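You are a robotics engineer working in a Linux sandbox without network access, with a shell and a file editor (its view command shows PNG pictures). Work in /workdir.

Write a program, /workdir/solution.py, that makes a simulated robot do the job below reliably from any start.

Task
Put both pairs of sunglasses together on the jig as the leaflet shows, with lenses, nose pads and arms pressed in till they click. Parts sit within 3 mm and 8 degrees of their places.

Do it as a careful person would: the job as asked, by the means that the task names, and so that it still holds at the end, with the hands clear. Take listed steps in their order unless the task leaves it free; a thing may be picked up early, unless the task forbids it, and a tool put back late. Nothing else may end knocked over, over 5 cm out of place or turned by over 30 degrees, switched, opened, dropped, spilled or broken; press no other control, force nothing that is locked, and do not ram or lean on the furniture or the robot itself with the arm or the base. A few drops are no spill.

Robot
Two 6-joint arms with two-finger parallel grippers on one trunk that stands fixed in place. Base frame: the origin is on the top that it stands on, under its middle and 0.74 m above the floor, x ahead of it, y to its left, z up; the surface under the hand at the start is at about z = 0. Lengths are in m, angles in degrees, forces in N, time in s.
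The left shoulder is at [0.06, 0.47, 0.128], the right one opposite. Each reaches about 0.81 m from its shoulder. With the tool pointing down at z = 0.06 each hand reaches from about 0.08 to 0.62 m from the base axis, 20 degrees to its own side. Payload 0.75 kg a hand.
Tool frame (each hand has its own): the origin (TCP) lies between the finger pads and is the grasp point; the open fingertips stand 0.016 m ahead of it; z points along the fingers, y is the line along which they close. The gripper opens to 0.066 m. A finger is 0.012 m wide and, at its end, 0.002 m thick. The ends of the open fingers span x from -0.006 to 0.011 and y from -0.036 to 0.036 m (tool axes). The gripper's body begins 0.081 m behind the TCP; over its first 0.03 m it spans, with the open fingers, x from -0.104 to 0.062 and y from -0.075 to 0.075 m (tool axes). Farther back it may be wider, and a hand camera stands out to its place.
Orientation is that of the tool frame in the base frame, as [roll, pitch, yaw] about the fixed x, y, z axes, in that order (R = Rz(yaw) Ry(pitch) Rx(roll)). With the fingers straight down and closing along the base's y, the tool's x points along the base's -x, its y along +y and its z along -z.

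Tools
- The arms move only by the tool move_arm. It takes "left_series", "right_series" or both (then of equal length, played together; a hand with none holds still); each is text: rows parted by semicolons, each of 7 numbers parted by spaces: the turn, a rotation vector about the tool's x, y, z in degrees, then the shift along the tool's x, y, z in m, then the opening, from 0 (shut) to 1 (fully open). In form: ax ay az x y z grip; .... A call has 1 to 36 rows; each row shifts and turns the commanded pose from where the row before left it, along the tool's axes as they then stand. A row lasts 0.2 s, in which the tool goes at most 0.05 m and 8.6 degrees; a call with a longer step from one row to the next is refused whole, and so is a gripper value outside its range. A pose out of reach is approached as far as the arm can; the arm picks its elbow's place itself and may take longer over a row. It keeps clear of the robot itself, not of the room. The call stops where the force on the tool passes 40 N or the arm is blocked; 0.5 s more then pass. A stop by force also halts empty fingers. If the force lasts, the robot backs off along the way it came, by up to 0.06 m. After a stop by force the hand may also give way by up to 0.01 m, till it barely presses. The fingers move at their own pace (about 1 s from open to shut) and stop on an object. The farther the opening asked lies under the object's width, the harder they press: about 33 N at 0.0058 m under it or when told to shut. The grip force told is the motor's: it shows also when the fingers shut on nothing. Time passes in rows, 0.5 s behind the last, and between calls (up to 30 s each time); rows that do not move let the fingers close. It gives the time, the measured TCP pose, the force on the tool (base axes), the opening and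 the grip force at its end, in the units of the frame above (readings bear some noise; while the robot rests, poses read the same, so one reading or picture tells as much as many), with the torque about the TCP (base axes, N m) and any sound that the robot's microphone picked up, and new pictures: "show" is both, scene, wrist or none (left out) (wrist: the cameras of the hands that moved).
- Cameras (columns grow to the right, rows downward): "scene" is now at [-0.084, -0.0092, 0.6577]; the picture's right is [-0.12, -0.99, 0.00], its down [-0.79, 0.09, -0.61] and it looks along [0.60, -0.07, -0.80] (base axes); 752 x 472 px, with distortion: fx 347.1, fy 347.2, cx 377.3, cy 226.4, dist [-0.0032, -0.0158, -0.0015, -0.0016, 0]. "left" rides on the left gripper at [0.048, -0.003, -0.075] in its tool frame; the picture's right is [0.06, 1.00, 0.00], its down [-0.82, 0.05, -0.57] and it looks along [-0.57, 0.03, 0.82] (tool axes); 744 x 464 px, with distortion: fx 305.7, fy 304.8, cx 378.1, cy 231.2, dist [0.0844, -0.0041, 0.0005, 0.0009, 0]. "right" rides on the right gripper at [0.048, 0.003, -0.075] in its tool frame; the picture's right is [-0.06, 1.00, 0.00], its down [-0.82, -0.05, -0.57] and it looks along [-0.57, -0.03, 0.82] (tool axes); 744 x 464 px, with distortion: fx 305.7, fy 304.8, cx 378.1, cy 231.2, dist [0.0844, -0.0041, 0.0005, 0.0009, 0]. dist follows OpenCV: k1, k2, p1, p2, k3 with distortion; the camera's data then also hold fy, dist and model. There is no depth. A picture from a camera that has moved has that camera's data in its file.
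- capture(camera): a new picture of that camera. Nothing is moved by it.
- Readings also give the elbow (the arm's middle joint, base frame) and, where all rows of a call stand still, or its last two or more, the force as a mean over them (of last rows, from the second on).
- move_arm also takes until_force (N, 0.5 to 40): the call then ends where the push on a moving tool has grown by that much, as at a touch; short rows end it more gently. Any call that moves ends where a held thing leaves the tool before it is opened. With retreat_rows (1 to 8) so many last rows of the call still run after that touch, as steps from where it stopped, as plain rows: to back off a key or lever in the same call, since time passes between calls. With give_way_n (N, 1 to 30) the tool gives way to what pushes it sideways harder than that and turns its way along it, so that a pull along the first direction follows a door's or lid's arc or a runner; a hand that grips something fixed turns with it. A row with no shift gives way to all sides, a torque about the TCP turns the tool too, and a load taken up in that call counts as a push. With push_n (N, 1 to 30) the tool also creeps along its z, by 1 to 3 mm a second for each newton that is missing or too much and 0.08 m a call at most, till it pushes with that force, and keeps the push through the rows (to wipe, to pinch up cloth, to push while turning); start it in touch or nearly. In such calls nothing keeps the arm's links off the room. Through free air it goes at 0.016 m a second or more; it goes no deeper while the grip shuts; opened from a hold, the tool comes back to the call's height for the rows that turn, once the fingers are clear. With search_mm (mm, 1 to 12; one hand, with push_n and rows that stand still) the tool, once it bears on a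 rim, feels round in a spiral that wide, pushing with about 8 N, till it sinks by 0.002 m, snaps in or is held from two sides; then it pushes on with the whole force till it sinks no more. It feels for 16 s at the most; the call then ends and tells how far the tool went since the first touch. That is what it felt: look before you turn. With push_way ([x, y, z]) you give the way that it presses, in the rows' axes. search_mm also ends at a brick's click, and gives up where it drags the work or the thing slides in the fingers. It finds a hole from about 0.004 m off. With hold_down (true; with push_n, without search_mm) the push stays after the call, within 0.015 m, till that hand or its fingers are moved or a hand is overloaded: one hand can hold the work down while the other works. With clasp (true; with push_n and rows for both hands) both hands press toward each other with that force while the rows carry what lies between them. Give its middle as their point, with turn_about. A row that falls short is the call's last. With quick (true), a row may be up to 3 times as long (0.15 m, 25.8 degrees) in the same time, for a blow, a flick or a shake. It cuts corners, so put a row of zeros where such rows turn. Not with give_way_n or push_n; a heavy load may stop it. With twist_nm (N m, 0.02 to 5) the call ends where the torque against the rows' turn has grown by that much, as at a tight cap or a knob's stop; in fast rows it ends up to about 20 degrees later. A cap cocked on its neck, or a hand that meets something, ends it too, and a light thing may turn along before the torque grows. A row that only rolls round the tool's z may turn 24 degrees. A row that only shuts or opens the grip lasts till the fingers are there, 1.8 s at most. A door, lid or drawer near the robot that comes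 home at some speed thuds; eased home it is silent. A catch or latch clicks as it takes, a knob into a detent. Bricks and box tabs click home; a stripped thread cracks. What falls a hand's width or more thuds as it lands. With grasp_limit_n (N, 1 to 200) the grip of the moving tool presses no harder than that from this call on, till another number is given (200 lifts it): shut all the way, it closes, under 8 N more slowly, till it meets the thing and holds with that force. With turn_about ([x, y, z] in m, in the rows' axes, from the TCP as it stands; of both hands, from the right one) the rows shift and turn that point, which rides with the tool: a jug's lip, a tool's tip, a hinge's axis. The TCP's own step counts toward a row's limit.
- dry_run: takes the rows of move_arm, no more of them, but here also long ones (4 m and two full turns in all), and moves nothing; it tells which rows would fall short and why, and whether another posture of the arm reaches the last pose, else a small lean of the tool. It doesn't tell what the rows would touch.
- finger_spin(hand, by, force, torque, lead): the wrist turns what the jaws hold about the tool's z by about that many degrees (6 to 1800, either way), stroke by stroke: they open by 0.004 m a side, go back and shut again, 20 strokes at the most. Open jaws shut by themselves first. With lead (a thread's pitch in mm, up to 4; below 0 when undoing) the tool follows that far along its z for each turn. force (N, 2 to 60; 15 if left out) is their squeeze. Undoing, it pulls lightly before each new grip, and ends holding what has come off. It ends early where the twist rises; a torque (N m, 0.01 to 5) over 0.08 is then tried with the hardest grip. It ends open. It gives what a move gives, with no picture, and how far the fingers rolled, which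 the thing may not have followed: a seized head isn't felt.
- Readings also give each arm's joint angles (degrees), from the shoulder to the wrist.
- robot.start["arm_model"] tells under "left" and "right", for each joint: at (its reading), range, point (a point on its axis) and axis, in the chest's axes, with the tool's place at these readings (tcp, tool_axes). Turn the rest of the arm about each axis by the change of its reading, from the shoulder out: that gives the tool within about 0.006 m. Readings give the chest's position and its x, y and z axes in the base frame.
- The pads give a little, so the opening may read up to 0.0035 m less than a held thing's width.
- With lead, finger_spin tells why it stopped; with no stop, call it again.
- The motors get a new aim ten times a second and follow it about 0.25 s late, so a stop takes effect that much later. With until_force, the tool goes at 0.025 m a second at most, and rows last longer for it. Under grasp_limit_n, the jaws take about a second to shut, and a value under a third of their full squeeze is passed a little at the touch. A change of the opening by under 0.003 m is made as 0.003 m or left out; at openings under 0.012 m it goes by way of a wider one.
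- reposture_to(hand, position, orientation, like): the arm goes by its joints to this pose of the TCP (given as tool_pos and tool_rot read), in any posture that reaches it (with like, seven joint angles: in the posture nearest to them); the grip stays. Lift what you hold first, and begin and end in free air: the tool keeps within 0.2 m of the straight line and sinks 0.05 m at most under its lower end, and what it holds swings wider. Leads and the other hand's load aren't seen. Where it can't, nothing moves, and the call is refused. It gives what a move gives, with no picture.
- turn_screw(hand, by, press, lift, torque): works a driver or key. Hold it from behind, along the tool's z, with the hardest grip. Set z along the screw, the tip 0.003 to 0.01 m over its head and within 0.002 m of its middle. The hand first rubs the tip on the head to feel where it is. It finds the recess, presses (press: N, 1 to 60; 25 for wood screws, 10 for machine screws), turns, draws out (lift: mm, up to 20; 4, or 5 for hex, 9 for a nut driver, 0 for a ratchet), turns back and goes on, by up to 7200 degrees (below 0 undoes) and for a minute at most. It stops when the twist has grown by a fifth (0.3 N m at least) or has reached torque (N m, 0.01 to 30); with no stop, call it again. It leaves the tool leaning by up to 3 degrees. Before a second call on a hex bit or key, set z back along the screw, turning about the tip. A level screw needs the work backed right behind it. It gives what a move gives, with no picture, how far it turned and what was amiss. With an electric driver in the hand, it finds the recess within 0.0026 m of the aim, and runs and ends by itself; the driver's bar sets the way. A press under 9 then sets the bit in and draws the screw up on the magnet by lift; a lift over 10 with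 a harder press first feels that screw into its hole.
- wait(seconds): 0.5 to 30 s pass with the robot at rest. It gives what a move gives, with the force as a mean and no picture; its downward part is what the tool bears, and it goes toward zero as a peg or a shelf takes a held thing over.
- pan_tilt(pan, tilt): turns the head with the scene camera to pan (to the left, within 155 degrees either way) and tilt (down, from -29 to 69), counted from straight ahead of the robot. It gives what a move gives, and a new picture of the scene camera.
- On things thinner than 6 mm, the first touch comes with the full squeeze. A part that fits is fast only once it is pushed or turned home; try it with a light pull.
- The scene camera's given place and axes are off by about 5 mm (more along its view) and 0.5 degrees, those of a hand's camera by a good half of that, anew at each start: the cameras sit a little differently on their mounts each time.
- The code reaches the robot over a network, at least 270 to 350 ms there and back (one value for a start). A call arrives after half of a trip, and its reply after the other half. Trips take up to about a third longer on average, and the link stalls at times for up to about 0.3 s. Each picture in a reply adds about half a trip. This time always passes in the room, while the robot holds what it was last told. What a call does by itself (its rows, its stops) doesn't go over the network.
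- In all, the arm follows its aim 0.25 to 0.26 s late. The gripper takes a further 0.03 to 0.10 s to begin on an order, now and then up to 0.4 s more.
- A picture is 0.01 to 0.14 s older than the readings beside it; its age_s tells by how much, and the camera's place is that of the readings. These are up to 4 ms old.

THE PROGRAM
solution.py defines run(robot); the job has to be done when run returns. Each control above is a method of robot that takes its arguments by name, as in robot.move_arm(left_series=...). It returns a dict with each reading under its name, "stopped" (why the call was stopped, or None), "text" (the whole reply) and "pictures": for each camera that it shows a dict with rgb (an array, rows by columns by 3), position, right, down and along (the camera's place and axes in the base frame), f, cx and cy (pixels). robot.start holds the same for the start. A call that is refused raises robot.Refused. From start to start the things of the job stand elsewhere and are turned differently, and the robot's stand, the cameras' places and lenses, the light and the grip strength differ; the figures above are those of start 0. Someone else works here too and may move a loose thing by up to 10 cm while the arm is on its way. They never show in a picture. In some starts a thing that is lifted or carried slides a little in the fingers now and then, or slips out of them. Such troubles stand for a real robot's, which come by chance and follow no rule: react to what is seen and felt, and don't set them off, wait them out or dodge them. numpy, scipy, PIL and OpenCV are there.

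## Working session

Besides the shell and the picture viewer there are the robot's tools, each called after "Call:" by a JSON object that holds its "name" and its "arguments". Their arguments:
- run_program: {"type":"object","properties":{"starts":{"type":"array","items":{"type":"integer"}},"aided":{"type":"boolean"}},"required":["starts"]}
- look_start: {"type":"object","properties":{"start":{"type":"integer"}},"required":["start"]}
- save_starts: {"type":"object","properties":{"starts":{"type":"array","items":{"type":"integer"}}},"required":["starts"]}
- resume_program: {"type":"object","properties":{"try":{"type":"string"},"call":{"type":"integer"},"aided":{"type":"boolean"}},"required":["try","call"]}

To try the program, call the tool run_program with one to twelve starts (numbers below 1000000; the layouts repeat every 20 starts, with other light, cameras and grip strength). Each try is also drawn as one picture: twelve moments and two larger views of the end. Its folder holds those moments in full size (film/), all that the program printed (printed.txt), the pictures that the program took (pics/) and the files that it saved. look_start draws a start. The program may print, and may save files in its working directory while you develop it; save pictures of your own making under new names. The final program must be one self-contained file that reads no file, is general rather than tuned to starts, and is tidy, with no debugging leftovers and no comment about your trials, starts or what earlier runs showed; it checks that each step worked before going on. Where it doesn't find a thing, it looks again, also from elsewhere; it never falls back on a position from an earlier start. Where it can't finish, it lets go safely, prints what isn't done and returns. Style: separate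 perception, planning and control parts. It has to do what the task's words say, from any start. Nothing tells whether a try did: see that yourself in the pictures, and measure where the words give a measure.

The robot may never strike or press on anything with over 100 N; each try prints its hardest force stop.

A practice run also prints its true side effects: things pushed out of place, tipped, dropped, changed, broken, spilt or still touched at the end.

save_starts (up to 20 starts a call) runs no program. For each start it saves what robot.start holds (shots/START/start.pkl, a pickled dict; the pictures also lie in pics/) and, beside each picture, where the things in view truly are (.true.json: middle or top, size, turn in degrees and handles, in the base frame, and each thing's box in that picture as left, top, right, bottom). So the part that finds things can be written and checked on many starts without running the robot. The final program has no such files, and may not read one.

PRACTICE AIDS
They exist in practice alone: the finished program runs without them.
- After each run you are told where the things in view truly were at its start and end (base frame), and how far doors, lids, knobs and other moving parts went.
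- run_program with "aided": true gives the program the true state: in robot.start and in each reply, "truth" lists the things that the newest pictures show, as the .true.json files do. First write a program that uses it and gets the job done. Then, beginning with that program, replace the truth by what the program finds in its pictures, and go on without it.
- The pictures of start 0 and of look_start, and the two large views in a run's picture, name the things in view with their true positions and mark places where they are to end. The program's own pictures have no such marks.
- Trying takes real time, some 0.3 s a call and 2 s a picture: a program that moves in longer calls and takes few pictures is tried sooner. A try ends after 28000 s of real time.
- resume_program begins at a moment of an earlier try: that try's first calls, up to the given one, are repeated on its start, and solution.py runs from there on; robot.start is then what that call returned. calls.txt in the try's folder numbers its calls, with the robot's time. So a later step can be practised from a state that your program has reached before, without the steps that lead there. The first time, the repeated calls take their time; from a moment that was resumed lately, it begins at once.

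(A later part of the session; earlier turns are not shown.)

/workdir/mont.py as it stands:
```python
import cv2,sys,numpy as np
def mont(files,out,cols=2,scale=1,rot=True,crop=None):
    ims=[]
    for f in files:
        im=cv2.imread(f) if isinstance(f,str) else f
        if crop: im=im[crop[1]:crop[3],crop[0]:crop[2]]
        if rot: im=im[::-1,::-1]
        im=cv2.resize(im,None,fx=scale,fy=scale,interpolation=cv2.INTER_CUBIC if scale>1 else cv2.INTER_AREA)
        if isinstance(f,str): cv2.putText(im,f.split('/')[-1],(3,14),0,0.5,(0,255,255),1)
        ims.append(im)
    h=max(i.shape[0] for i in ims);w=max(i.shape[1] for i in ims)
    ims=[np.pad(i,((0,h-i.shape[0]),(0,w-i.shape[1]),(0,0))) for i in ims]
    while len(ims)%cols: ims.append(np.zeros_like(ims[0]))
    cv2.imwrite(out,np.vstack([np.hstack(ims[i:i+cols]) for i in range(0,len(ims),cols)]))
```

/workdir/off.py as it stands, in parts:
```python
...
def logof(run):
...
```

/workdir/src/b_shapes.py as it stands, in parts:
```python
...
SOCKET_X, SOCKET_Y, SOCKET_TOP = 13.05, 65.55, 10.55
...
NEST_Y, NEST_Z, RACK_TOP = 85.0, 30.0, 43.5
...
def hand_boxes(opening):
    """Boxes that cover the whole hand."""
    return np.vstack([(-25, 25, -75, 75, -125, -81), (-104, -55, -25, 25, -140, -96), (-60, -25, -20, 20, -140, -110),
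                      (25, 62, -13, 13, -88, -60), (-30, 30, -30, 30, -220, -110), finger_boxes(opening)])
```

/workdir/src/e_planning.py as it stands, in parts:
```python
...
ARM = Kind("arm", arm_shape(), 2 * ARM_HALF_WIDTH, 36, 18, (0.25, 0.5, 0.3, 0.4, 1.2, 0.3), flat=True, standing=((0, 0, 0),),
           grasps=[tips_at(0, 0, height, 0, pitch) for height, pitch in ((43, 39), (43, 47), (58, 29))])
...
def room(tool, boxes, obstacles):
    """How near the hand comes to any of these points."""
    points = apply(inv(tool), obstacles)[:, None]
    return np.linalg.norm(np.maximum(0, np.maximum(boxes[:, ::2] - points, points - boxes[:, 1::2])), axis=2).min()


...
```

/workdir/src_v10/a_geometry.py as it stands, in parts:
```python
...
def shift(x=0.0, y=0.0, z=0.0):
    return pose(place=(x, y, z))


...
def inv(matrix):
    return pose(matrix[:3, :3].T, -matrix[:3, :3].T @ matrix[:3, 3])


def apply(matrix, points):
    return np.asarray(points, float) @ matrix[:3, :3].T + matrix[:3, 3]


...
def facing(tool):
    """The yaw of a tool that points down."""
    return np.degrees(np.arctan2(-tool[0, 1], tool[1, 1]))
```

Call:
{"name": "run_program", "arguments": {"starts": [210,211,212,213,214,215,216,217,218,219], "aided": true}}

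```text
start 210: the program ran to its end; ended at 1299 s after 646 calls; force stops 0; side effects: none; picture: runs/053_start210/film.png
truly, at the start (base frame, m): tortoiseshell sunglasses front middle [0.334, 0.317, 0.026], turned -101.0 degrees; coral sunglasses front middle [0.232, -0.345, 0.026], turned -72.0 degrees; green lens middle [0.405, 0.354, 0.023], turned -101.0 degrees; green lens middle [0.387, 0.256, 0.023], turned -101.0 degrees; orange nose pad middle [0.395, 0.305, 0.025], turned -101.0 degrees; tortoiseshell sunglasses arm middle [0.446, 0.331, 0.08], turned -101.0 degrees; tortoiseshell sunglasses arm middle [0.433, 0.262, 0.08], turned -101.0 degrees; blue lens middle [0.277, -0.279, 0.023], turned -72.0 degrees; blue lens middle [0.308, -0.374, 0.023], turned -72.0 degrees; white nose pad middle [0.292, -0.326, 0.025], turned -72.0 degrees; coral sunglasses arm middle [0.324, -0.28, 0.08], turned -72.0 degrees; coral sunglasses arm middle [0.345, -0.346, 0.08], turned -72.0 degrees; sunglasses jig middle [0.35, 0.0, 0.018], turned -90.0 degrees; tortoiseshell parts board middle [0.388, 0.306, 0.022], turned -101.0 degrees; leaflet middle [0.63, 0.106, 0.133], turned -88.0 degrees; coral parts board middle [0.285, -0.329, 0.022], turned -72.0 degrees
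truly, at the end (base frame, m): tortoiseshell sunglasses front middle [0.35, 0.085, 0.036], turned -91.0 degrees; coral sunglasses front middle [0.35, -0.086, 0.036], turned -90.0 degrees; green lens middle [0.35, 0.118, 0.034], turned 77.0 degrees; green lens middle [0.35, 0.051, 0.034], turned 102.0 degrees; orange nose pad middle [0.355, 0.085, 0.041], turned -89.0 degrees; tortoiseshell sunglasses arm middle [0.352, 0.15, 0.103], turned -90.0 degrees; tortoiseshell sunglasses arm middle [0.351, 0.019, 0.103], turned -89.0 degrees; blue lens middle [0.351, -0.052, 0.034], turned 77.0 degrees; blue lens middle [0.35, -0.119, 0.034], turned 131.0 degrees; white nose pad middle [0.356, -0.086, 0.041], turned -91.0 degrees; coral sunglasses arm middle [0.352, -0.02, 0.103], turned -89.0 degrees; coral sunglasses arm middle [0.352, -0.151, 0.103], turned -88.0 degrees; coral parts board middle [0.283, -0.328, 0.022], turned -72.0 degrees; tortoiseshell parts board middle [0.387, 0.307, 0.022], turned -100.0 degrees; succulent middle [0.65, 0.5, 0.053], turned -75.0 degrees
Both pairs are put together.

start 211: the program ran to its end; ended at 1599 s after 786 calls; force stops 0; side effects: none; picture: runs/053_start211/film.png
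truly, at the start (base frame, m): tortoiseshell sunglasses front middle [0.31, 0.445, 0.026], turned -122.0 degrees; coral sunglasses front middle [0.173, -0.23, 0.026], turned -79.0 degrees; green lens middle [0.39, 0.455, 0.023], turned -122.0 degrees; green lens middle [0.337, 0.37, 0.023], turned -122.0 degrees; orange nose pad middle [0.363, 0.413, 0.025], turned -122.0 degrees; tortoiseshell sunglasses arm middle [0.419, 0.419, 0.08], turned -122.0 degrees; tortoiseshell sunglasses arm middle [0.382, 0.359, 0.08], turned -122.0 degrees; blue lens middle [0.225, -0.169, 0.023], turned -79.0 degrees; blue lens middle [0.245, -0.267, 0.023], turned -79.0 degrees; white nose pad middle [0.235, -0.218, 0.025], turned -79.0 degrees; coral sunglasses arm middle [0.271, -0.175, 0.08], turned -79.0 degrees; coral sunglasses arm middle [0.285, -0.243, 0.08], turned -79.0 degrees; tortoiseshell parts board middle [0.357, 0.417, 0.022], turned -122.0 degrees; camera middle [0.66, -0.37, 0.044], turned -75.0 degrees; coral parts board middle [0.227, -0.219, 0.022], turned -79.0 degrees; sunglasses jig middle [0.35, 0.1, 0.018], turned -90.0 degrees
truly, at the end (base frame, m): tortoiseshell sunglasses front middle [0.351, 0.185, 0.036], turned -90.0 degrees; coral sunglasses front middle [0.35, 0.014, 0.036], turned -91.0 degrees; green lens middle [0.351, 0.219, 0.034], turned 77.0 degrees; green lens middle [0.351, 0.152, 0.034], turned 102.0 degrees; orange nose pad middle [0.356, 0.185, 0.041], turned -90.0 degrees; tortoiseshell sunglasses arm middle [0.353, 0.251, 0.103], turned -91.0 degrees; tortoiseshell sunglasses arm middle [0.352, 0.12, 0.103], turned -90.0 degrees; blue lens middle [0.351, 0.048, 0.034], turned 76.0 degrees; blue lens middle [0.349, -0.019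, 0.034], turned -50.0 degrees; white nose pad middle [0.355, 0.014, 0.041], turned -92.0 degrees; coral sunglasses arm middle [0.353, 0.08, 0.103], turned -92.0 degrees; coral sunglasses arm middle [0.35, -0.051, 0.103], turned -91.0 degrees; tortoiseshell parts board middle [0.356, 0.417, 0.022], turned -122.0 degrees; coral parts board middle [0.226, -0.219, 0.022], turned -79.0 degrees; sunglasses jig middle [0.35, 0.1, 0.018], turned -90.0 degrees
Both pairs are put together.

start 212: the program ran to its end; ended at 1618 s after 816 calls; force stops 0; side effects: none; picture: runs/053_start212/film.png
truly, at the start (base frame, m): tortoiseshell sunglasses front middle [0.199, 0.218, 0.026], turned -67.0 degrees; coral sunglasses front middle [0.23, -0.449, 0.026], turned -65.0 degrees; green lens middle [0.238, 0.289, 0.023], turned -67.0 degrees; green lens middle [0.277, 0.197, 0.023], turned -67.0 degrees; orange nose pad middle [0.257, 0.242, 0.025], turned -67.0 degrees; tortoiseshell sunglasses arm middle [0.284, 0.292, 0.08], turned -67.0 degrees; tortoiseshell sunglasses arm middle [0.312, 0.228, 0.08], turned -67.0 degrees; blue lens middle [0.265, -0.376, 0.023], turned -65.0 degrees; blue lens middle [0.308, -0.467, 0.023], turned -65.0 degrees; white nose pad middle [0.286, -0.422, 0.025], turned -65.0 degrees; coral sunglasses arm middle [0.312, -0.371, 0.08], turned -65.0 degrees; coral sunglasses arm middle [0.342, -0.435, 0.08], turned -65.0 degrees; sunglasses jig middle [0.25, -0.1, 0.018], turned -90.0 degrees; tortoiseshell parts board middle [0.25, 0.24, 0.022], turned -67.0 degrees; leaflet middle [0.548, -0.035, 0.133], turned -88.0 degrees; coral parts board middle [0.28, -0.425, 0.022], turned -65.0 degrees
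truly, at the end (base frame, m): tortoiseshell sunglasses front middle [0.25, -0.014, 0.036], turned -90.0 degrees; coral sunglasses front middle [0.25, -0.186, 0.036], turned -91.0 degrees; green lens middle [0.25, 0.02, 0.034], turned 79.0 degrees; green lens middle [0.25, -0.047, 0.034], turned 103.0 degrees; orange nose pad middle [0.255, -0.014, 0.041], turned -90.0 degrees; tortoiseshell sunglasses arm middle [0.251, 0.052, 0.103], turned -90.0 degrees; tortoiseshell sunglasses arm middle [0.251, -0.079, 0.103], turned -91.0 degrees; blue lens middle [0.25, -0.153, 0.034], turned 77.0 degrees; blue lens middle [0.25, -0.22, 0.034], turned 132.0 degrees; white nose pad middle [0.255, -0.186, 0.041], turned -90.0 degrees; coral sunglasses arm middle [0.252, -0.121, 0.103], turned -90.0 degrees; coral sunglasses arm middle [0.251, -0.252, 0.103], turned -89.0 degrees; coral parts board middle [0.279, -0.426, 0.022], turned -65.0 degrees; tortoiseshell parts board middle [0.251, 0.24, 0.022], turned -67.0 degrees; succulent middle [0.55, 0.4, 0.053], turned -75.0 degrees; camera middle [0.56, -0.57, 0.044], turned -75.0 degrees
Both pairs are put together.

start 213: the program ran to its end; ended at 1445 s after 680 calls; force stops 0; side effects: none; picture: runs/053_start213/film.png
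truly, at the start (base frame, m): tortoiseshell sunglasses front middle [0.264, 0.336, 0.026], turned -115.0 degrees; coral sunglasses front middle [0.214, -0.323, 0.026], turned -107.0 degrees; green lens middle [0.342, 0.355, 0.023], turned -115.0 degrees; green lens middle [0.3, 0.264, 0.023], turned -115.0 degrees; orange nose pad middle [0.321, 0.31, 0.025], turned -115.0 degrees; tortoiseshell sunglasses arm middle [0.376, 0.323, 0.08], turned -115.0 degrees; tortoiseshell sunglasses arm middle [0.347, 0.259, 0.08], turned -115.0 degrees; blue lens middle [0.288, -0.293, 0.023], turned -107.0 degrees; blue lens middle [0.26, -0.389, 0.023], turned -107.0 degrees; white nose pad middle [0.274, -0.341, 0.025], turned -107.0 degrees; coral sunglasses arm middle [0.326, -0.32, 0.08], turned -107.0 degrees; sunglasses jig middle [0.35, 0.0, 0.018], turned -90.0 degrees; tortoiseshell parts board middle [0.314, 0.313, 0.022], turned -115.0 degrees; leaflet middle [0.604, 0.047, 0.133], turned -73.0 degrees; coral parts board middle [0.267, -0.339, 0.022], turned -107.0 degrees
truly, at the end (base frame, m): tortoiseshell sunglasses front middle [0.35, 0.085, 0.036], turned -89.0 degrees; coral sunglasses front middle [0.35, -0.085, 0.036], turned -90.0 degrees; green lens middle [0.35, 0.119, 0.034], turned 79.0 degrees; green lens middle [0.351, 0.052, 0.034], turned 102.0 degrees; orange nose pad middle [0.356, 0.085, 0.041], turned -90.0 degrees; tortoiseshell sunglasses arm middle [0.351, 0.15, 0.103], turned -89.0 degrees; tortoiseshell sunglasses arm middle [0.352, 0.02, 0.103], turned -89.0 degrees; blue lens middle [0.351, -0.052, 0.034], turned 77.0 degrees; blue lens middle [0.35, -0.119, 0.034], turned 132.0 degrees; white nose pad middle [0.356, -0.085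, 0.041], turned -90.0 degrees; coral sunglasses arm middle [0.352, -0.02, 0.103], turned -90.0 degrees; coral sunglasses arm middle [0.352, -0.151, 0.103], turned -90.0 degrees; coral parts board middle [0.266, -0.341, 0.022], turned -107.0 degrees; tortoiseshell parts board middle [0.312, 0.314, 0.022], turned -114.0 degrees; succulent middle [0.65, 0.5, 0.053], turned -75.0 degrees
Both pairs are put together.

start 214: the program ran to its end; ended at 1667 s after 840 calls; force stops 0; side effects: none; picture: runs/053_start214/film.png
truly, at the start (base frame, m): tortoiseshell sunglasses front middle [0.22, 0.2, 0.026], turned -87.0 degrees; coral sunglasses front middle [0.205, -0.429, 0.026], turned -98.0 degrees; green lens middle [0.28, 0.254, 0.023], turned -87.0 degrees; green lens middle [0.286, 0.154, 0.023], turned -87.0 degrees; orange nose pad middle [0.282, 0.204, 0.025], turned -87.0 degrees; tortoiseshell sunglasses arm middle [0.325, 0.241, 0.08], turned -87.0 degrees; tortoiseshell sunglasses arm middle [0.329, 0.171, 0.08], turned -87.0 degrees; blue lens middle [0.275, -0.388, 0.023], turned -98.0 degrees; blue lens middle [0.26, -0.487, 0.023], turned -98.0 degrees; white nose pad middle [0.267, -0.438, 0.025], turned -98.0 degrees; coral sunglasses arm middle [0.316, -0.41, 0.08], turned -98.0 degrees; coral sunglasses arm middle [0.306, -0.479, 0.08], turned -98.0 degrees; sunglasses jig middle [0.35, -0.1, 0.018], turned -90.0 degrees; tortoiseshell parts board middle [0.275, 0.203, 0.022], turned -87.0 degrees; leaflet middle [0.569, -0.207, 0.133], turned -92.0 degrees; coral parts board middle [0.259, -0.437, 0.022], turned -98.0 degrees
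truly, at the end (base frame, m): tortoiseshell sunglasses front middle [0.354, -0.007, 0.038], turned -82.0 degrees; coral sunglasses front middle [0.35, -0.185, 0.036], turned -91.0 degrees; green lens middle [0.35, 0.026, 0.037], turned -124.0 degrees; green lens middle [0.359, -0.04, 0.037], turned 111.0 degrees; orange nose pad middle [0.36, -0.006, 0.043], turned -82.0 degrees; tortoiseshell sunglasses arm middle [0.347, 0.058, 0.106], turned -81.0 degrees; tortoiseshell sunglasses arm middle [0.364, -0.072, 0.106], turned -83.0 degrees; blue lens middle [0.351, -0.152, 0.034], turned 75.0 degrees; blue lens middle [0.349, -0.219, 0.034], turned 100.0 degrees; white nose pad middle [0.356, -0.185, 0.041], turned -92.0 degrees; coral sunglasses arm middle [0.353, -0.12, 0.103], turned -91.0 degrees; coral sunglasses arm middle [0.35, -0.251, 0.103], turned -91.0 degrees; coral parts board middle [0.26, -0.435, 0.022], turned -98.0 degrees; tortoiseshell parts board middle [0.274, 0.203, 0.022], turned -87.0 degrees; leaflet middle [0.569, -0.207, 0.133], turned -92.0 degrees; sunglasses jig middle [0.35, -0.1, 0.018], turned -90.0 degrees
The tortoiseshell pair: the front could not be fitted.
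Not done: a tortoiseshell front is not fitted; the tortoiseshell pair was not seen to sit in its nest.

start 215: the program ran to its end; ended at 1450 s after 717 calls; force stops 0; side effects: none; picture: runs/053_start215/film.png
truly, at the start (base frame, m): tortoiseshell sunglasses front middle [0.144, 0.253, 0.026], turned -80.0 degrees; coral sunglasses front middle [0.202, -0.368, 0.026], turned -78.0 degrees; green lens middle [0.197, 0.314, 0.023], turned -80.0 degrees; green lens middle [0.215, 0.215, 0.023], turned -80.0 degrees; orange nose pad middle [0.206, 0.264, 0.025], turned -80.0 degrees; tortoiseshell sunglasses arm middle [0.244, 0.307, 0.08], turned -80.0 degrees; tortoiseshell sunglasses arm middle [0.256, 0.238, 0.08], turned -80.0 degrees; blue lens middle [0.252, -0.306, 0.023], turned -78.0 degrees; blue lens middle [0.274, -0.404, 0.023], turned -78.0 degrees; white nose pad middle [0.263, -0.355, 0.025], turned -78.0 degrees; coral sunglasses arm middle [0.299, -0.311, 0.08], turned -78.0 degrees; coral sunglasses arm middle [0.314, -0.38, 0.08], turned -78.0 degrees; sunglasses jig middle [0.3, -0.05, 0.018], turned -90.0 degrees; leaflet middle [0.588, 0.009, 0.133], turned -91.0 degrees; tortoiseshell parts board middle [0.199, 0.263, 0.022], turned -80.0 degrees; coral parts board middle [0.255, -0.357, 0.022], turned -78.0 degrees
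truly, at the end (base frame, m): tortoiseshell sunglasses front middle [0.3, 0.035, 0.036], turned -91.0 degrees; coral sunglasses front middle [0.3, -0.135, 0.036], turned -91.0 degrees; green lens middle [0.3, 0.069, 0.034], turned 77.0 degrees; green lens middle [0.3, 0.002, 0.034], turned 102.0 degrees; orange nose pad middle [0.305, 0.035, 0.041], turned -92.0 degrees; tortoiseshell sunglasses arm middle [0.302, 0.101, 0.103], turned -90.0 degrees; tortoiseshell sunglasses arm middle [0.301, -0.03, 0.103], turned -91.0 degrees; blue lens middle [0.301, -0.102, 0.034], turned 77.0 degrees; blue lens middle [0.3, -0.169, 0.034], turned 131.0 degrees; white nose pad middle [0.306, -0.135, 0.041], turned -91.0 degrees; coral sunglasses arm middle [0.303, -0.07, 0.103], turned -90.0 degrees; coral sunglasses arm middle [0.3, -0.201, 0.103], turned -89.0 degrees; coral parts board middle [0.251, -0.356, 0.022], turned -77.0 degrees; tortoiseshell parts board middle [0.198, 0.266, 0.022], turned -78.0 degrees; succulent middle [0.6, 0.45, 0.053], turned -75.0 degrees; camera middle [0.61, -0.52, 0.044], turned -75.0 degrees
Both pairs are put together.

start 216: the program ran to its end; ended at 1336 s after 665 calls; force stops 0; side effects: none; picture: runs/053_start216/film.png
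truly, at the start (base frame, m): tortoiseshell sunglasses front middle [0.305, 0.325, 0.026], turned -90.0 degrees; coral sunglasses front middle [0.164, -0.261, 0.026], turned -80.0 degrees; green lens middle [0.368, 0.376, 0.023], turned -90.0 degrees; green lens middle [0.369, 0.276, 0.023], turned -90.0 degrees; orange nose pad middle [0.368, 0.326, 0.025], turned -90.0 degrees; tortoiseshell sunglasses arm middle [0.412, 0.361, 0.08], turned -90.0 degrees; tortoiseshell sunglasses arm middle [0.413, 0.291, 0.08], turned -90.0 degrees; blue lens middle [0.218, -0.202, 0.023], turned -80.0 degrees; blue lens middle [0.235, -0.3, 0.023], turned -80.0 degrees; white nose pad middle [0.226, -0.251, 0.025], turned -80.0 degrees; coral sunglasses arm middle [0.264, -0.209, 0.08], turned -80.0 degrees; coral sunglasses arm middle [0.276, -0.278, 0.08], turned -80.0 degrees; sunglasses jig middle [0.3, 0.05, 0.018], turned -90.0 degrees; leaflet middle [0.586, -0.043, 0.133], turned -82.0 degrees; tortoiseshell parts board middle [0.36, 0.326, 0.022], turned -90.0 degrees; coral parts board middle [0.218, -0.252, 0.022], turned -80.0 degrees
truly, at the end (base frame, m): tortoiseshell sunglasses front middle [0.3, 0.136, 0.036], turned -90.0 degrees; coral sunglasses front middle [0.3, -0.035, 0.036], turned -89.0 degrees; green lens middle [0.3, 0.17, 0.034], turned 78.0 degrees; green lens middle [0.3, 0.103, 0.034], turned 103.0 degrees; orange nose pad middle [0.306, 0.136, 0.041], turned -90.0 degrees; tortoiseshell sunglasses arm middle [0.302, 0.201, 0.103], turned -90.0 degrees; tortoiseshell sunglasses arm middle [0.301, 0.07, 0.103], turned -90.0 degrees; blue lens middle [0.3, -0.001, 0.034], turned 78.0 degrees; blue lens middle [0.3, -0.068, 0.034], turned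 133.0 degrees; white nose pad middle [0.306, -0.035, 0.041], turned -90.0 degrees; coral sunglasses arm middle [0.301, 0.03, 0.103], turned -89.0 degrees; coral sunglasses arm middle [0.302, -0.1, 0.103], turned -89.0 degrees; tortoiseshell parts board middle [0.358, 0.326, 0.022], turned -89.0 degrees; coral parts board middle [0.219, -0.254, 0.022], turned -81.0 degrees; succulent middle [0.6, 0.55, 0.053], turned -75.0 degrees; camera middle [0.61, -0.42, 0.044], turned -75.0 degrees
Both pairs are put together.

start 217: the program ran to its end; ended at 1292 s after 657 calls; force stops 0; side effects: none; picture: runs/053_start217/film.png
truly, at the start (base frame, m): tortoiseshell sunglasses front middle [0.213, 0.308, 0.026], turned -85.0 degrees; coral sunglasses front middle [0.243, -0.286, 0.026], turned -105.0 degrees; green lens middle [0.272, 0.363, 0.023], turned -85.0 degrees; green lens middle [0.28, 0.263, 0.023], turned -85.0 degrees; orange nose pad middle [0.276, 0.313, 0.025], turned -85.0 degrees; tortoiseshell sunglasses arm middle [0.317, 0.352, 0.08], turned -85.0 degrees; tortoiseshell sunglasses arm middle [0.323, 0.282, 0.08], turned -85.0 degrees; blue lens middle [0.317, -0.254, 0.023], turned -105.0 degrees; blue lens middle [0.291, -0.351, 0.023], turned -105.0 degrees; white nose pad middle [0.304, -0.302, 0.025], turned -105.0 degrees; coral sunglasses arm middle [0.356, -0.281, 0.08], turned -105.0 degrees; coral sunglasses arm middle [0.337, -0.348, 0.08], turned -105.0 degrees; sunglasses jig middle [0.3, 0.0, 0.018], turned -90.0 degrees; leaflet middle [0.566, -0.073, 0.133], turned -96.0 degrees; tortoiseshell parts board middle [0.268, 0.312, 0.022], turned -85.0 degrees; coral parts board middle [0.296, -0.3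, 0.022], turned -105.0 degrees
truly, at the end (base frame, m): tortoiseshell sunglasses front middle [0.3, 0.085, 0.036], turned -89.0 degrees; coral sunglasses front middle [0.3, -0.086, 0.036], turned -91.0 degrees; green lens middle [0.299, 0.119, 0.034], turned 79.0 degrees; green lens middle [0.301, 0.052, 0.034], turned 104.0 degrees; orange nose pad middle [0.305, 0.085, 0.041], turned -89.0 degrees; tortoiseshell sunglasses arm middle [0.3, 0.151, 0.103], turned -89.0 degrees; tortoiseshell sunglasses arm middle [0.303, 0.02, 0.103], turned -89.0 degrees; blue lens middle [0.301, -0.052, 0.034], turned 77.0 degrees; blue lens middle [0.299, -0.119, 0.034], turned 131.0 degrees; white nose pad middle [0.305, -0.086, 0.041], turned -91.0 degrees; coral sunglasses arm middle [0.303, -0.02, 0.103], turned -91.0 degrees; coral sunglasses arm middle [0.3, -0.152, 0.103], turned -89.0 degrees; tortoiseshell parts board middle [0.266, 0.313, 0.022], turned -85.0 degrees; coral parts board middle [0.297, -0.3, 0.022], turned -105.0 degrees; succulent middle [0.6, 0.5, 0.053], turned -75.0 degrees; camera middle [0.61, -0.47, 0.044], turned -75.0 degrees
Both pairs are put together.

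start 218: the program ran to its end; ended at 1498 s after 703 calls; force stops 0; side effects: none; picture: runs/053_start218/film.png
truly, at the start (base frame, m): tortoiseshell sunglasses front middle [0.303, 0.24, 0.026], turned -86.0 degrees; coral sunglasses front middle [0.259, -0.414, 0.026], turned -70.0 degrees; green lens middle [0.362, 0.294, 0.023], turned -86.0 degrees; green lens middle [0.369, 0.195, 0.023], turned -86.0 degrees; orange nose pad middle [0.365, 0.245, 0.025], turned -86.0 degrees; tortoiseshell sunglasses arm middle [0.407, 0.282, 0.08], turned -86.0 degrees; tortoiseshell sunglasses arm middle [0.412, 0.213, 0.08], turned -86.0 degrees; blue lens middle [0.301, -0.345, 0.023], turned -70.0 degrees; blue lens middle [0.335, -0.439, 0.023], turned -70.0 degrees; white nose pad middle [0.317, -0.392, 0.025], turned -70.0 degrees; coral sunglasses arm middle [0.348, -0.344, 0.08], turned -70.0 degrees; coral sunglasses arm middle [0.371, -0.41, 0.08], turned -70.0 degrees; sunglasses jig middle [0.35, -0.05, 0.018], turned -90.0 degrees; tortoiseshell parts board middle [0.358, 0.244, 0.022], turned -86.0 degrees; leaflet middle [0.606, -0.028, 0.133], turned -84.0 degrees; coral parts board middle [0.31, -0.395, 0.022], turned -70.0 degrees
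truly, at the end (base frame, m): tortoiseshell sunglasses front middle [0.35, 0.036, 0.036], turned -91.0 degrees; coral sunglasses front middle [0.35, -0.136, 0.036], turned -90.0 degrees; green lens middle [0.35, 0.069, 0.034], turned 78.0 degrees; green lens middle [0.35, 0.002, 0.034], turned 101.0 degrees; orange nose pad middle [0.355, 0.036, 0.041], turned -90.0 degrees; tortoiseshell sunglasses arm middle [0.352, 0.101, 0.103], turned -90.0 degrees; tortoiseshell sunglasses arm middle [0.351, -0.029, 0.103], turned -91.0 degrees; blue lens middle [0.35, -0.102, 0.034], turned 77.0 degrees; blue lens middle [0.35, -0.169, 0.034], turned 132.0 degrees; white nose pad middle [0.356, -0.136, 0.041], turned -90.0 degrees; coral sunglasses arm middle [0.352, -0.07, 0.103], turned -90.0 degrees; coral sunglasses arm middle [0.351, -0.201, 0.103], turned -90.0 degrees; coral parts board middle [0.308, -0.397, 0.022], turned -70.0 degrees; tortoiseshell parts board middle [0.355, 0.245, 0.022], turned -86.0 degrees; succulent middle [0.65, 0.45, 0.053], turned -75.0 degrees
Both pairs are put together.

start 219: the program ran to its end; ended at 1432 s after 695 calls; force stops 0; side effects: none; picture: runs/053_start219/film.png
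truly, at the start (base frame, m): tortoiseshell sunglasses front middle [0.225, 0.271, 0.026], turned -62.0 degrees; coral sunglasses front middle [0.277, -0.401, 0.026], turned -65.0 degrees; green lens middle [0.257, 0.345, 0.023], turned -62.0 degrees; green lens middle [0.304, 0.257, 0.023], turned -62.0 degrees; orange nose pad middle [0.28, 0.301, 0.025], turned -62.0 degrees; tortoiseshell sunglasses arm middle [0.303, 0.353, 0.08], turned -62.0 degrees; tortoiseshell sunglasses arm middle [0.336, 0.291, 0.08], turned -62.0 degrees; blue lens middle [0.313, -0.328, 0.023], turned -65.0 degrees; blue lens middle [0.356, -0.419, 0.023], turned -65.0 degrees; white nose pad middle [0.334, -0.374, 0.025], turned -65.0 degrees; coral sunglasses arm middle [0.359, -0.323, 0.08], turned -65.0 degrees; coral sunglasses arm middle [0.389, -0.386, 0.08], turned -65.0 degrees; tortoiseshell parts board middle [0.273, 0.297, 0.022], turned -62.0 degrees; camera middle [0.61, -0.52, 0.044], turned -75.0 degrees; coral parts board middle [0.327, -0.377, 0.022], turned -65.0 degrees; leaflet middle [0.569, 0.039, 0.133], turned -97.0 degrees
truly, at the end (base frame, m): tortoiseshell sunglasses front middle [0.3, 0.036, 0.036], turned -91.0 degrees; coral sunglasses front middle [0.3, -0.135, 0.036], turned -91.0 degrees; green lens middle [0.3, 0.07, 0.034], turned 76.0 degrees; green lens middle [0.3, 0.003, 0.034], turned 102.0 degrees; orange nose pad middle [0.305, 0.036, 0.041], turned -91.0 degrees; tortoiseshell sunglasses arm middle [0.302, 0.101, 0.103], turned -90.0 degrees; tortoiseshell sunglasses arm middle [0.301, -0.029, 0.103], turned -91.0 degrees; blue lens middle [0.301, -0.102, 0.034], turned 76.0 degrees; blue lens middle [0.299, -0.168, 0.034], turned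 133.0 degrees; white nose pad middle [0.305, -0.135, 0.041], turned -91.0 degrees; coral sunglasses arm middle [0.303, -0.07, 0.103], turned -91.0 degrees; coral sunglasses arm middle [0.3, -0.201, 0.103], turned -89.0 degrees; coral parts board middle [0.324, -0.378, 0.022], turned -64.0 degrees; tortoiseshell parts board middle [0.271, 0.298, 0.022], turned -61.0 degrees; succulent middle [0.6, 0.45, 0.053], turned -75.0 degrees; camera middle [0.61, -0.52, 0.044], turned -75.0 degrees
Both pairs are put together.
```

```bash
cd /workdir && python rep.py 053 260 | cut -c1-280; python - <<'E'
from off import *
run='053_start214';L=logof(run);last=None
for e in L:
    f=[x for x in e['truth'] or [] if x['name']=='tortoiseshell sunglasses front']
    if f:
        k=(f[0]['centre'],f[0]['yaw'],f[0]['tilt'])
        if k!=last and e['time']>90: print(e['n'],e['time'],e['side'],k)
        last=k
E
```

```text
runs/053_start210
   c-arm@1143 o(-0.1,-1.5,0.9) snap mounted <astray>
runs/053_start211
   t-arm@568 o(4.8,1.6,8.1) <the arm has strayed from its place> o(-0.8,0.6,3.0) snap mounted
   c-lens@933 laid snap <astray> mounted
   c-nose@1074 o(-0.8,-1.9,4.3) o(0.6,0.1,1.4) snap mounted
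   c-arm@1437 o(-0.0,1.5,2.7) snap <reseat> laid mounted
   t-front@716 mounted <astray>
runs/053_start212
   t-front@4 !57.5 stopped in row 1 (left hand): the held thing left the tool; the commanded pose is  <the held thing left the tool; the comman> <the front is not where it was> <the front is not where it was> loose S(1.5,1) laid mounted
   t-arm@530 o(-0.3,-0.2,7.0) o(1.1,0.7,1.7) snap mounted
   c-front@9 laid loose !960.2 stopped in row 7 (right hand): the held thing left the tool; the commanded pose i <the held thing left the tool; the comman> loose laid mounted
runs/053_start213
   c-arm@1319 o(0.1,-1.6,2.4) snap mounted <astray>
runs/053_start214
   t-lens@111 laid snap <astray> mounted
   t-arm@591 o(-0.1,0.7,2.9) snap <reseat> laid loose <the front is not where it was> <astray> <there is no way to a pose> <the front is not where it was> <astray> <there is no way to a pose> <the front is not where it was>
   c-arm@1493 o(-0.5,-0.0,7.1) o(-0.3,-0.6,2.0) snap mounted
runs/053_start215
   c-arm@1229 o(-1.0,-1.2,2.9) snap mounted <astray>
runs/053_start216
   c-arm@1150 <astray> o(-0.6,0.1,6.7) o(0.1,-1.4,1.9) snap mounted
runs/053_start217
   t-nose@284 o(0.4,-1.6,4.4) o(-0.4,1.1,1.7) snap mounted
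   t-arm@395 o(0.3,0.9,7.0) o(0.3,1.5,1.6) snap mounted
   c-lens@880 <astray> laid snap mounted
runs/053_start218
   c-arm@1112 S(0.5,1) o(0.9,0.4,7.9) S(2.9,2) o(-0.3,0.3,6.9) S(2.7,2) o(0.3,-0.3,3.0) snap mounted
runs/053_start219
   c-nose@1040 o(0.5,1.7,4.0) o(-0.5,-0.6,1.4) snap mounted
10 96.8 left ([0.35, -0.015, 0.038], -90.0, 0)
11 111.2 left ([0.351, -0.016, 0.036], -90.0, 0)
21 215.8 left ([0.35, -0.016, 0.036], -90.0, 0)
30 293.4 left ([0.35, -0.015, 0.036], -89.0, 0)
42 444.4 left ([0.35, -0.016, 0.036], -89.0, 0)
52 534.2 left ([0.35, -0.015, 0.036], -89.0, 0)
53 564.2 left ([0.35, -0.015, 0.036], -90.0, 0)
54 583.6 left ([0.35, -0.016, 0.036], -89.0, 0)
65 678.9 left ([0.351, -0.015, 0.036], -90.0, 0)
87 893.4 right ([0.351, -0.015, 0.036], -89.0, 0)
88 906.9 right ([0.35, -0.014, 0.036], -91.0, 0)
93 997.5 right ([0.351, -0.014, 0.037], -90.0, 4)
94 1004.0 right ([0.351, -0.015, 0.036], -90.0, 0)
109 1164.5 right ([0.35, -0.014, 0.036], -89.0, 1)
111 1186.5 right ([0.354, -0.007, 0.038], -83.0, 0)
113 1207.2 right ([0.354, -0.007, 0.039], -83.0, 3)
114 1240.5 right ([0.354, -0.007, 0.038], -82.0, 0)
```

```bash
cd /workdir && awk '/== coral front/{p=1} /== coral nose/{p=0} p' runs/053_start214/dev.txt | grep -v "push\| miss\| held \| front  \| part " | cut -c1-150
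```

```text
== coral front [0. 0. 0.] 9.7
   80 jig    0.75 398 [  1.99 -12.96  -1.12  -1.26   2.58  -2.01]
   81 board  0.92 757 [-10.05   3.     3.28   0.46   3.49  -1.38]
   margin 20 [   3.71   37.34   10.09   68.52 -161.43    2.99]
   82 board  0.90 558 [ 6.69 -6.45  1.93 -1.11 -0.18 -0.8 ]
   slide [3.39 0.98 0.84] [-0.23  0.55  0.73]
   83 board  0.90 491 [ 3.02 -0.06  0.55 -0.03 -0.06 -0.43]
   slide [ 2.24  0.44 -0.19] [-0.23  0.33  0.  ]
   settle 1 2s [-1.42 -0.24] 1.66 [-0.23  0.35  0.57] [ 0.22 -0.26] low 4.7 elbow 145.6
   slide [ 1.34  1.32 -0.14] [-0.17  0.25  0.3 ]
   settle 1 2s [-0.16 -0.75] 1.07 [-0.28  0.43  0.77] [ 0.22 -0.19] low 1.4 elbow 148.2
   84 board  0.87 445 [ 1.87 -0.04 -0.18 -0.11 -0.1  -0.11]
   settle 6 16s [ 0.19 -0.1 ] -0.16 [-0.26 -0.31  1.52] [ 0.34 -0.12] low 0.3 elbow 147.9
   grip 54.1 [ 0.09 -0.11  0.18 -0.57  0.06  1.36] [ 0.01  0.   -0.1   0.    0.    0.  ]
   slide [-1.04 -0.19 -1.39] [-0.03 -0.14  0.01]
   slide [-0.71 -1.58 -0.53] [-0.08 -0.06  0.01]
   86 jig    0.72 164 [1.62 3.3  6.42 0.04 0.25 0.13]
   slide [ 5.85  7.2  17.1 ] [-2.67  1.27 -1.42]
   87 jig    0.72 142 [ 0.57 -0.06  0.13 -0.12  0.17  0.01]
   slide [ 2.06 -0.36 -2.96] [0.81 0.22 1.37]
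   settle 3 8s [ 0.3  -0.24] 1.45 [ 0.74  0.3  -0.22] [0.09 0.15] low -0.2 elbow 88.7
   88 jig    0.69 108 [ 2.47  1.16 -0.03 -0.07  0.45 -0.22]
   settle 4 14s [-0.2   0.27] 0.72 [-0.04  0.2   0.47] [0.08 0.1 ] low 0.6 elbow 88.1
   89 jig    0.70 102 [-0.    0.59  0.02 -0.18 -0.29 -0.11]
   settle 6 18s [-0.18  0.07] 0.73 [-0.37  0.06  0.28] [-0.1   0.12] low -0.1 elbow 88.1
   90 jig    0.75 108 [ 0.13 -1.47 -0.23 -0.15 -0.28 -0.16]
   settle 6 22s [-0.04  0.24] 1.26 [-0.61 -0.42  0.36] [-0.08  0.16] low 0.1 elbow 88.3
   91 jig    0.74 105 [-0.14  1.13  0.09  0.1  -0.01  0.08]
   settle 5 20s [-0.26  0.26] 0.74 [-0.22 -0.44  0.51] [-0.18  0.36] low 0.7 elbow 88.0
   92 jig    0.79 107 [ 0.1  -0.86 -0.09 -0.12 -0.19 -0.08]
   sink [ 3.12  0.84  0.24 -0.16]
   slide [-1.35 -0.71  0.18] [ 0.35  0.06 -0.34]
   -> laid 996.2
   93 jig    0.81 172 [-2.69 -0.33  0.17  0.31 -0.4   0.4 ]
   93 placed 0.94 228 [ 0.04  0.49  0.05  0.22  0.44 -0.63]
   -> mounted 997.5
== coral lens [ 0.  33.5  2.5] 997.5
   margin 20 [  -1.85    6.89    9.33  136.54 -104.77   14.35]
   94 board  0.99 207 [-6.1  -1.16  3.45 -0.04 -0.24 -0.09]
   slide [3.55 1.94 0.38] [-0.57  0.44  0.02]
   95 board  0.96 197 [ 4.02  0.12 -0.22 -0.36 -0.12 -0.33]
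   slide [ 2.52  0.96 -0.52] [-0.23  0.37  0.12]
   settle 1 2s [-1.22  0.34] 1.34 [-0.66  0.23  0.81] [ 0.24 -0.24] low 4.3 elbow 135.7
   slide [2.38 2.09 0.14] [0.08 0.4  0.32]
   settle 2 3s [-0.85 -0.  ] 0.41 [-0.55  0.04  0.05] [0.08 0.01] low 0.7 elbow 137.8
   96 board  0.90 160 [ 1.88  0.33  0.09  0.03 -0.01  0.05]
   settle 2 7s [-0.21 -0.32] 0.30 [-0.52  0.2   0.28] [ 0.15 -0.02] low 0.8 elbow 137.7
   grip 44.1 [-0.16 -0.32 -0.43  0.17 -0.62  0.29] [ 0.02  0.   -0.1   0.    0.    0.  ]
   slide [-0.71 -0.53 -0.29] [ 0.11 -0.09 -0.08]
   slide [-2.07 -1.43 -0.86] [ 0.11 -0.09  0.42]
   98 jig    0.87 281 [-2.11  2.44 -2.21  0.42  1.64 -0.14]
   slide [1.25 1.01 1.57] [0.11 0.21 0.17]
   99 jig    0.80 323 [ 2.97  0.44  1.31  0.29 -0.37 -0.2 ]
   slide [-1.46  1.03 -0.58] [-0.21 -0.09 -0.26]
   settle 1 2s [-0.05 -0.15] 1.19 [-0.01 -0.1  -0.16] [ 0.1  -0.04] low 0.7 elbow 102.7
  100 jig    0.79 340 [ 1.73  0.77  0.25 -0.08  0.02 -0.19]
   settle 4 11s [-0.1   0.02] 1.38 [-0.12 -0.2  -0.13] [-0.04  0.05] low 1.0 elbow 102.2
  101 jig    0.81 351 [-0.3  -0.26 -0.4  -0.13  0.01  0.15]
   slide [-2.04 -0.26  1.16] [ 0.28 -0.41 -0.28]
   -> laid 1071.8
  102 jig    0.88 414 [-2.74 -0.62  0.63  0.17  0.86  0.85]
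  102 placed 1.00  80 [ 0.38  0.29  2.3  -0.19  0.47  0.45]
   slide [ 0.6   0.65 -0.34] [-0.11 -0.09 -0.02]
   settle 1 2s [-0.56 -0.54] 1.35 [-0.01 -0.2  -0.04] [0.07 0.21] low 1.0 elbow 101.0
   sink [3.85 2.05 2.05 2.05]
!! 1094.9 None ['heard: snap']
   slide [-0.77  0.8   1.31] [ 0.11  0.09 -0.28]
  103 jig    0.71 514 [-5.53 -4.55 -1.53  0.33 -0.55  0.2 ]
  103 bare   0.55 180 [ 0.14 -0.28  0.93  0.56 -1.37 -0.03]
  103 seat   0.86 319 [ 0.72  0.59 -0.22 -0.76  1.25  0.05]
   seat 1.3
   -> mounted 1104.4
== coral lens [  0.  -33.5   2.5] 1104.4
   margin 20 [  -1.85   -6.89    9.33 -136.54 -104.77  -14.35]
  104 board  0.98 165 [ 1.56 19.88  4.9   4.05 -0.46  1.62]
   slide [ 1.57 -1.73  0.75] [-0.06  0.48  0.43]
  105 board  0.94 205 [ 2.82 -3.83 -0.81  0.1   0.18 -0.28]
   slide [ 1.6  -0.79  0.29] [0.26 0.3  0.4 ]
   settle 1 2s [-1.12  0.27] -0.16 [-0.26  0.36  0.88] [-0.23 -0.42] low 2.8 elbow 146.3
   slide [0.67 0.25 1.35] [-0.35 -0.04  0.05]
   settle 3 5s [-0.23  0.54] 1.52 [-0.08  0.05  0.13] [-0.24 -0.21] low 1.1 elbow 147.7
  106 board  0.91 170 [ 1.6  -1.69  0.03 -0.14  0.03 -0.16]
   settle 2 7s [0.18 0.33] -0.32 [-0.39 -0.25  0.38] [-0.29 -0.25] low -0.0 elbow 147.6
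   grip 44.3 [-0.75  0.09  0.17  0.21  0.26  0.36] [-0.06  0.04 -0.12  0.03  0.02  0.29]
   slide [-2.    1.54  0.11] [-0.13 -0.26 -0.27]
   SLID 0.8661038268480291 52 0.9842177721896916 61 [ 0.12 -0.06  0.    0.22 -0.12  0.01]
   slide [-1.82  0.66  0.34] [-0.13 -0.04  0.08]
  108 jig    0.73 393 [ 7.45  1.19  1.52 -0.29 -0.38 -1.11]
   slide [ 7.87  4.84 18.46] [-2.51  1.48 -2.24]
   SLID 0.7766607006503388 48 0.8583382650117337 53 [-0.02  0.05 -0.19 -0.11  0.39 -0.02]
  109 jig    0.75 399 [ 0.99  0.48 -0.23 -0.25  0.01 -0.  ]
   slide [11.8   7.7  20.09] [-3.42  2.03 -1.37]
   settle 4 8s [-9.43 -3.76] 24.01 [-2.86  2.76  0.48] [ 0.07 -0.21] low 23.5 elbow 96.3
  110 jig    0.71 368 [ 1.16  0.28  0.06  0.13 -0.07 -0.15]
   settle 4 7s [-0.04 -0.12] 1.79 [ 0.01 -0.12  0.16] [-0.04 -0.02] low 1.8 elbow 97.1
  111 jig    0.85 412 [ 1.86  0.07 -0.51 -0.48 -0.26 -0.03]
   settle 3 12s [-0.38 -0.2 ] 0.91 [-0.46 -0.37  0.37] [-0.08  0.17] low 0.5 elbow 96.6
  112 jig    0.86 420 [-0.34  0.06 -0.36 -0.1   0.13  0.03]
   slide [-0.04 -1.58  0.23] [ 0.4   0.08 -0.12]
   -> laid 1206.0
  113 jig    0.79 490 [-1.88 -0.62  0.07 -0.06  0.1   0.19]
  113 placed 1.00  80 [-0.11 -0.35  2.76 -0.85 -0.36 -0.05]
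   slide [0.23 0.15 0.18] [-0.49  0.21  0.05]
   settle 2 3s [0.01 0.9 ] 3.45 [-0.01 -0.19 -0.05] [0.02 0.12] low 1.8 elbow 97.8
   sink [5.95 4.54 2.06 1.88 1.79]
!! 1231.2 None ['heard: snap']
   slide [-0.9   0.46 -1.11] [ 0.1  -0.1   0.13]
  114 jig    0.69 490 [-8.62 -1.47 -2.32  0.04  0.71  0.86]
  114 bare   0.64 196 [-0.06 -0.23  0.38  0.41 -0.72 -0.04]
  114 seat   0.77 309 [ 0.75  0.6   0.27 -0.4   0.64 -0.09]
   seat 1.0
   -> mounted 1240.5
```

```bash
cd /workdir && python - <<'E'
from off import *
exec(open('/workdir/src/d_control.py').read());exec(open('/workdir/src/e_planning.py').read())
run='053_start214';L=logof(run)
for n in (86,87,88,92,93,108,109,110,111,112,113):
    e=[x for x in L if x['n']==n and x['name']=='jig'][-1]
    arm=e['pose']@shift(SOCKET_X,NEST_Y-SOCKET_Y,NEST_Z+3.55)
    P=apply(inv(e['tool'])@arm,[(-23,0,139),(-7,0,115),(0,0,95)])
    print(n,e['time'],'facing %.0f'%facing(e['tool']),e['tool'][:3,2],'op %.0f'%e['opening'],*P,'room %.1f'%room(e['tool'],hand_boxes(e['opening']),apply(arm,ARM.shape.points)))
E
ls runs/053_start214/film; python tr3.py 053_start214 1155 1190 right | cut -c1-150
```

```text
86 889.3 facing 43 [-0.12 -0.08 -0.99] op 54 [-31.61  59.65 -83.5 ] [-45.29  48.5  -60.69] [-52.2   43.65 -41.25] room 2.2
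87 893.4 facing 45 [-0.09 -0.03 -1.  ] op 54 [-27.82  55.93 -95.09] [-39.51  43.8  -71.68] [-44.93  38.32 -51.94] room 0.0
88 906.9 facing 44 [-0.12 -0.09 -0.99] op 54 [ -29.83   53.21 -133.16] [ -43.02   42.13 -110.03] [-49.59  37.41 -90.44] room 3.8
92 985.0 facing 43 [-0.13 -0.07 -0.99] op 54 [ -24.79   59.61 -131.49] [ -38.22   47.95 -108.78] [-44.95  42.7  -89.38] room 0.0
93 997.5 facing 43 [-0.13 -0.08 -0.99] op 62 [-21.71  60.5  -94.33] [-35.48  48.93 -71.78] [-42.48  43.74 -52.47] room 0.0
108 1160.5 facing 88 [-0.08 -0.23 -0.97] op 44 [-107.72    3.77  -94.51] [-113.12  -12.4   -71.24] [-117.61  -19.54  -51.8 ] room 2.5
109 1164.5 facing 90 [-0.06 -0.19 -0.98] op 44 [-106.13   10.36 -106.22] [-109.8    -5.47  -82.38] [-113.08  -12.34  -62.61] room 0.0
110 1177.8 facing 87 [-0.02 -0.17 -0.99] op 44 [-107.49   14.79 -115.31] [-111.55    0.08  -90.83] [-114.82   -5.85  -70.75] room 1.2
111 1186.5 facing 87 [-0.07 -0.24 -0.97] op 44 [-100.2     8.91 -146.1 ] [-105.61   -7.03 -122.67] [-110.09  -13.97 -103.16] room 0.0
112 1200.2 facing 87 [-0.07 -0.24 -0.97] op 44 [-100.23   11.57 -145.75] [-105.71   -4.31 -122.31] [-110.2   -11.22 -102.78] room 0.0
113 1207.2 facing 87 [-0.06 -0.25 -0.97] op 53 [-100.15   12.68 -120.88] [-105.81   -3.04  -97.37] [-110.43   -9.8   -77.82] room 0.0
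00_0s.png
01_41s.png
02_91s.png
03_164s.png
04_257s.png
05_399s.png
06_584s.png
07_721s.png
08_889s.png
09_1158s.png
10_1424s.png
11_1667s.png
1158 [ 330.90 -254.90  118.20] cmd [ 64.07  34.39 -46.17] went [ 63.80  33.80 -45.60] lead [ 0.27  0.59 -0.57] str [-0.20  0.64 -0.19] l-s [-0.04 -0.3
1159 [ 343.80 -223.30   93.00] cmd [ 4.34  6.04 -3.66] went [ 4.10  5.50 -3.10] lead [ 0.24  0.54 -0.56] str [ 0.02  0.30 -0.41] l-s [ 0.24 -0.15] res
1160 [ 344.30 -222.60   93.20] cmd [ 0.25  0.55 -0.57] went [ 0.00  0.10 -0.20] lead [ 0.25  0.45 -0.37] str [ 0.10  0.45 -0.42] l-s [ 0.00  0.05] res
1163 [ 356.90 -218.00   74.80] cmd [-0.88  3.82  2.67] went [-1.20  1.40  1.10] lead [ 0.32  2.42  1.57] str [ 0.93  6.20  2.74] l-s [-3.78 -1.17] res
1164 [ 357.10 -218.20   74.40] cmd [ 0.27  2.38  1.54] went [-0.10  0.00  0.00] lead [ 0.37  2.38  1.54] str [ 0.80  6.19  2.70] l-s [-3.81 -1.16] res
1168 [ 360.60 -218.60   63.70] cmd [ 0.63  2.06  4.59] went [-0.30 -0.40  2.60] lead [ 0.93  2.46  1.99] str [ 1.45  7.54  3.59] l-s [-5.08 -1.60] res
1170 [ 361.70 -219.80   63.80] cmd [ 0.98  2.62  2.30] went [ 0.10  0.00  0.10] lead [ 0.88  2.62  2.20] str [ 1.28  8.32  3.70] l-s [-5.71 -1.50] res
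1172 [ 361.30 -219.70   63.80] cmd [ 0.94  2.69  2.07] went [ 0.00  0.00  0.00] lead [ 0.94  2.69  2.07] str [ 1.41  8.64  3.45] l-s [-5.95 -1.39] res
1173 [ 361.20 -219.80   63.70] cmd [ 0.99  2.52  2.14] went [ 0.00 -0.10  0.00] lead [ 0.99  2.62  2.14] str [ 1.43  8.68  3.43] l-s [-6.06 -1.30] res
1175 [ 361.10 -220.00   63.70] cmd [ 1.04  2.60  2.26] went [ 0.10  0.00  0.10] lead [ 0.94  2.60  2.16] str [ 1.50  8.57  3.40] l-s [-5.97 -1.24] res
1176 [ 360.90 -219.90   63.60] cmd [ 0.95  2.64  2.09] went [ 0.00  0.00  0.00] lead [ 0.95  2.64  2.09] str [ 1.54  8.57  3.37] l-s [-5.92 -1.28] res
1178 [ 360.80 -220.00   63.60] cmd [ 0.95  2.67  2.04] went [ 0.00  0.00  0.00] lead [ 0.95  2.67  2.04] str [ 1.52  8.58  3.40] l-s [-5.91 -1.36] res
1180 [ 354.20 -227.80   41.20] cmd [ 0.98  3.80  0.96] went [ 1.00  3.40  0.40] lead [-0.02  0.40  0.56] str [ 0.27  1.37  0.52] l-s [-0.97  0.04] res
1182 [ 350.10 -225.50   42.10] cmd [-0.02 -1.30  0.77] went [ 0.00 -0.40  0.30] lead [-0.02 -0.90  0.47] str [ 0.01 -0.88  0.23] l-s [-0.02  0.24] res
1184 [ 349.70 -225.90   41.80] cmd [-0.16  0.53  0.23] went [-0.10  0.00  0.00] lead [-0.06  0.53  0.23] str [-0.05  0.21  0.32] l-s [ 0.32 -0.09] res
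1185 [ 349.70 -226.00   41.20] cmd [-0.02  0.64  0.06] went [ 0.00  0.10  0.10] lead [-0.02  0.54 -0.04] str [-0.14  0.46 -0.06] l-s [ 0.08  0.03] res
1186 [ 349.80 -226.00   41.10] cmd [-0.01  0.52 -0.12] went [ 0.00  0.00 -0.10] lead [-0.01  0.52 -0.02] str [-0.03  0.41 -0.10] l-s [ 0.10  0.08] res
1189 [ 351.50 -226.30   41.70] cmd [-0.23  0.47 -0.62] went [-0.20  0.10 -0.30] lead [-0.03  0.37 -0.32] str [-0.12  0.27 -0.50] l-s [ 0.10  0.18] res
```

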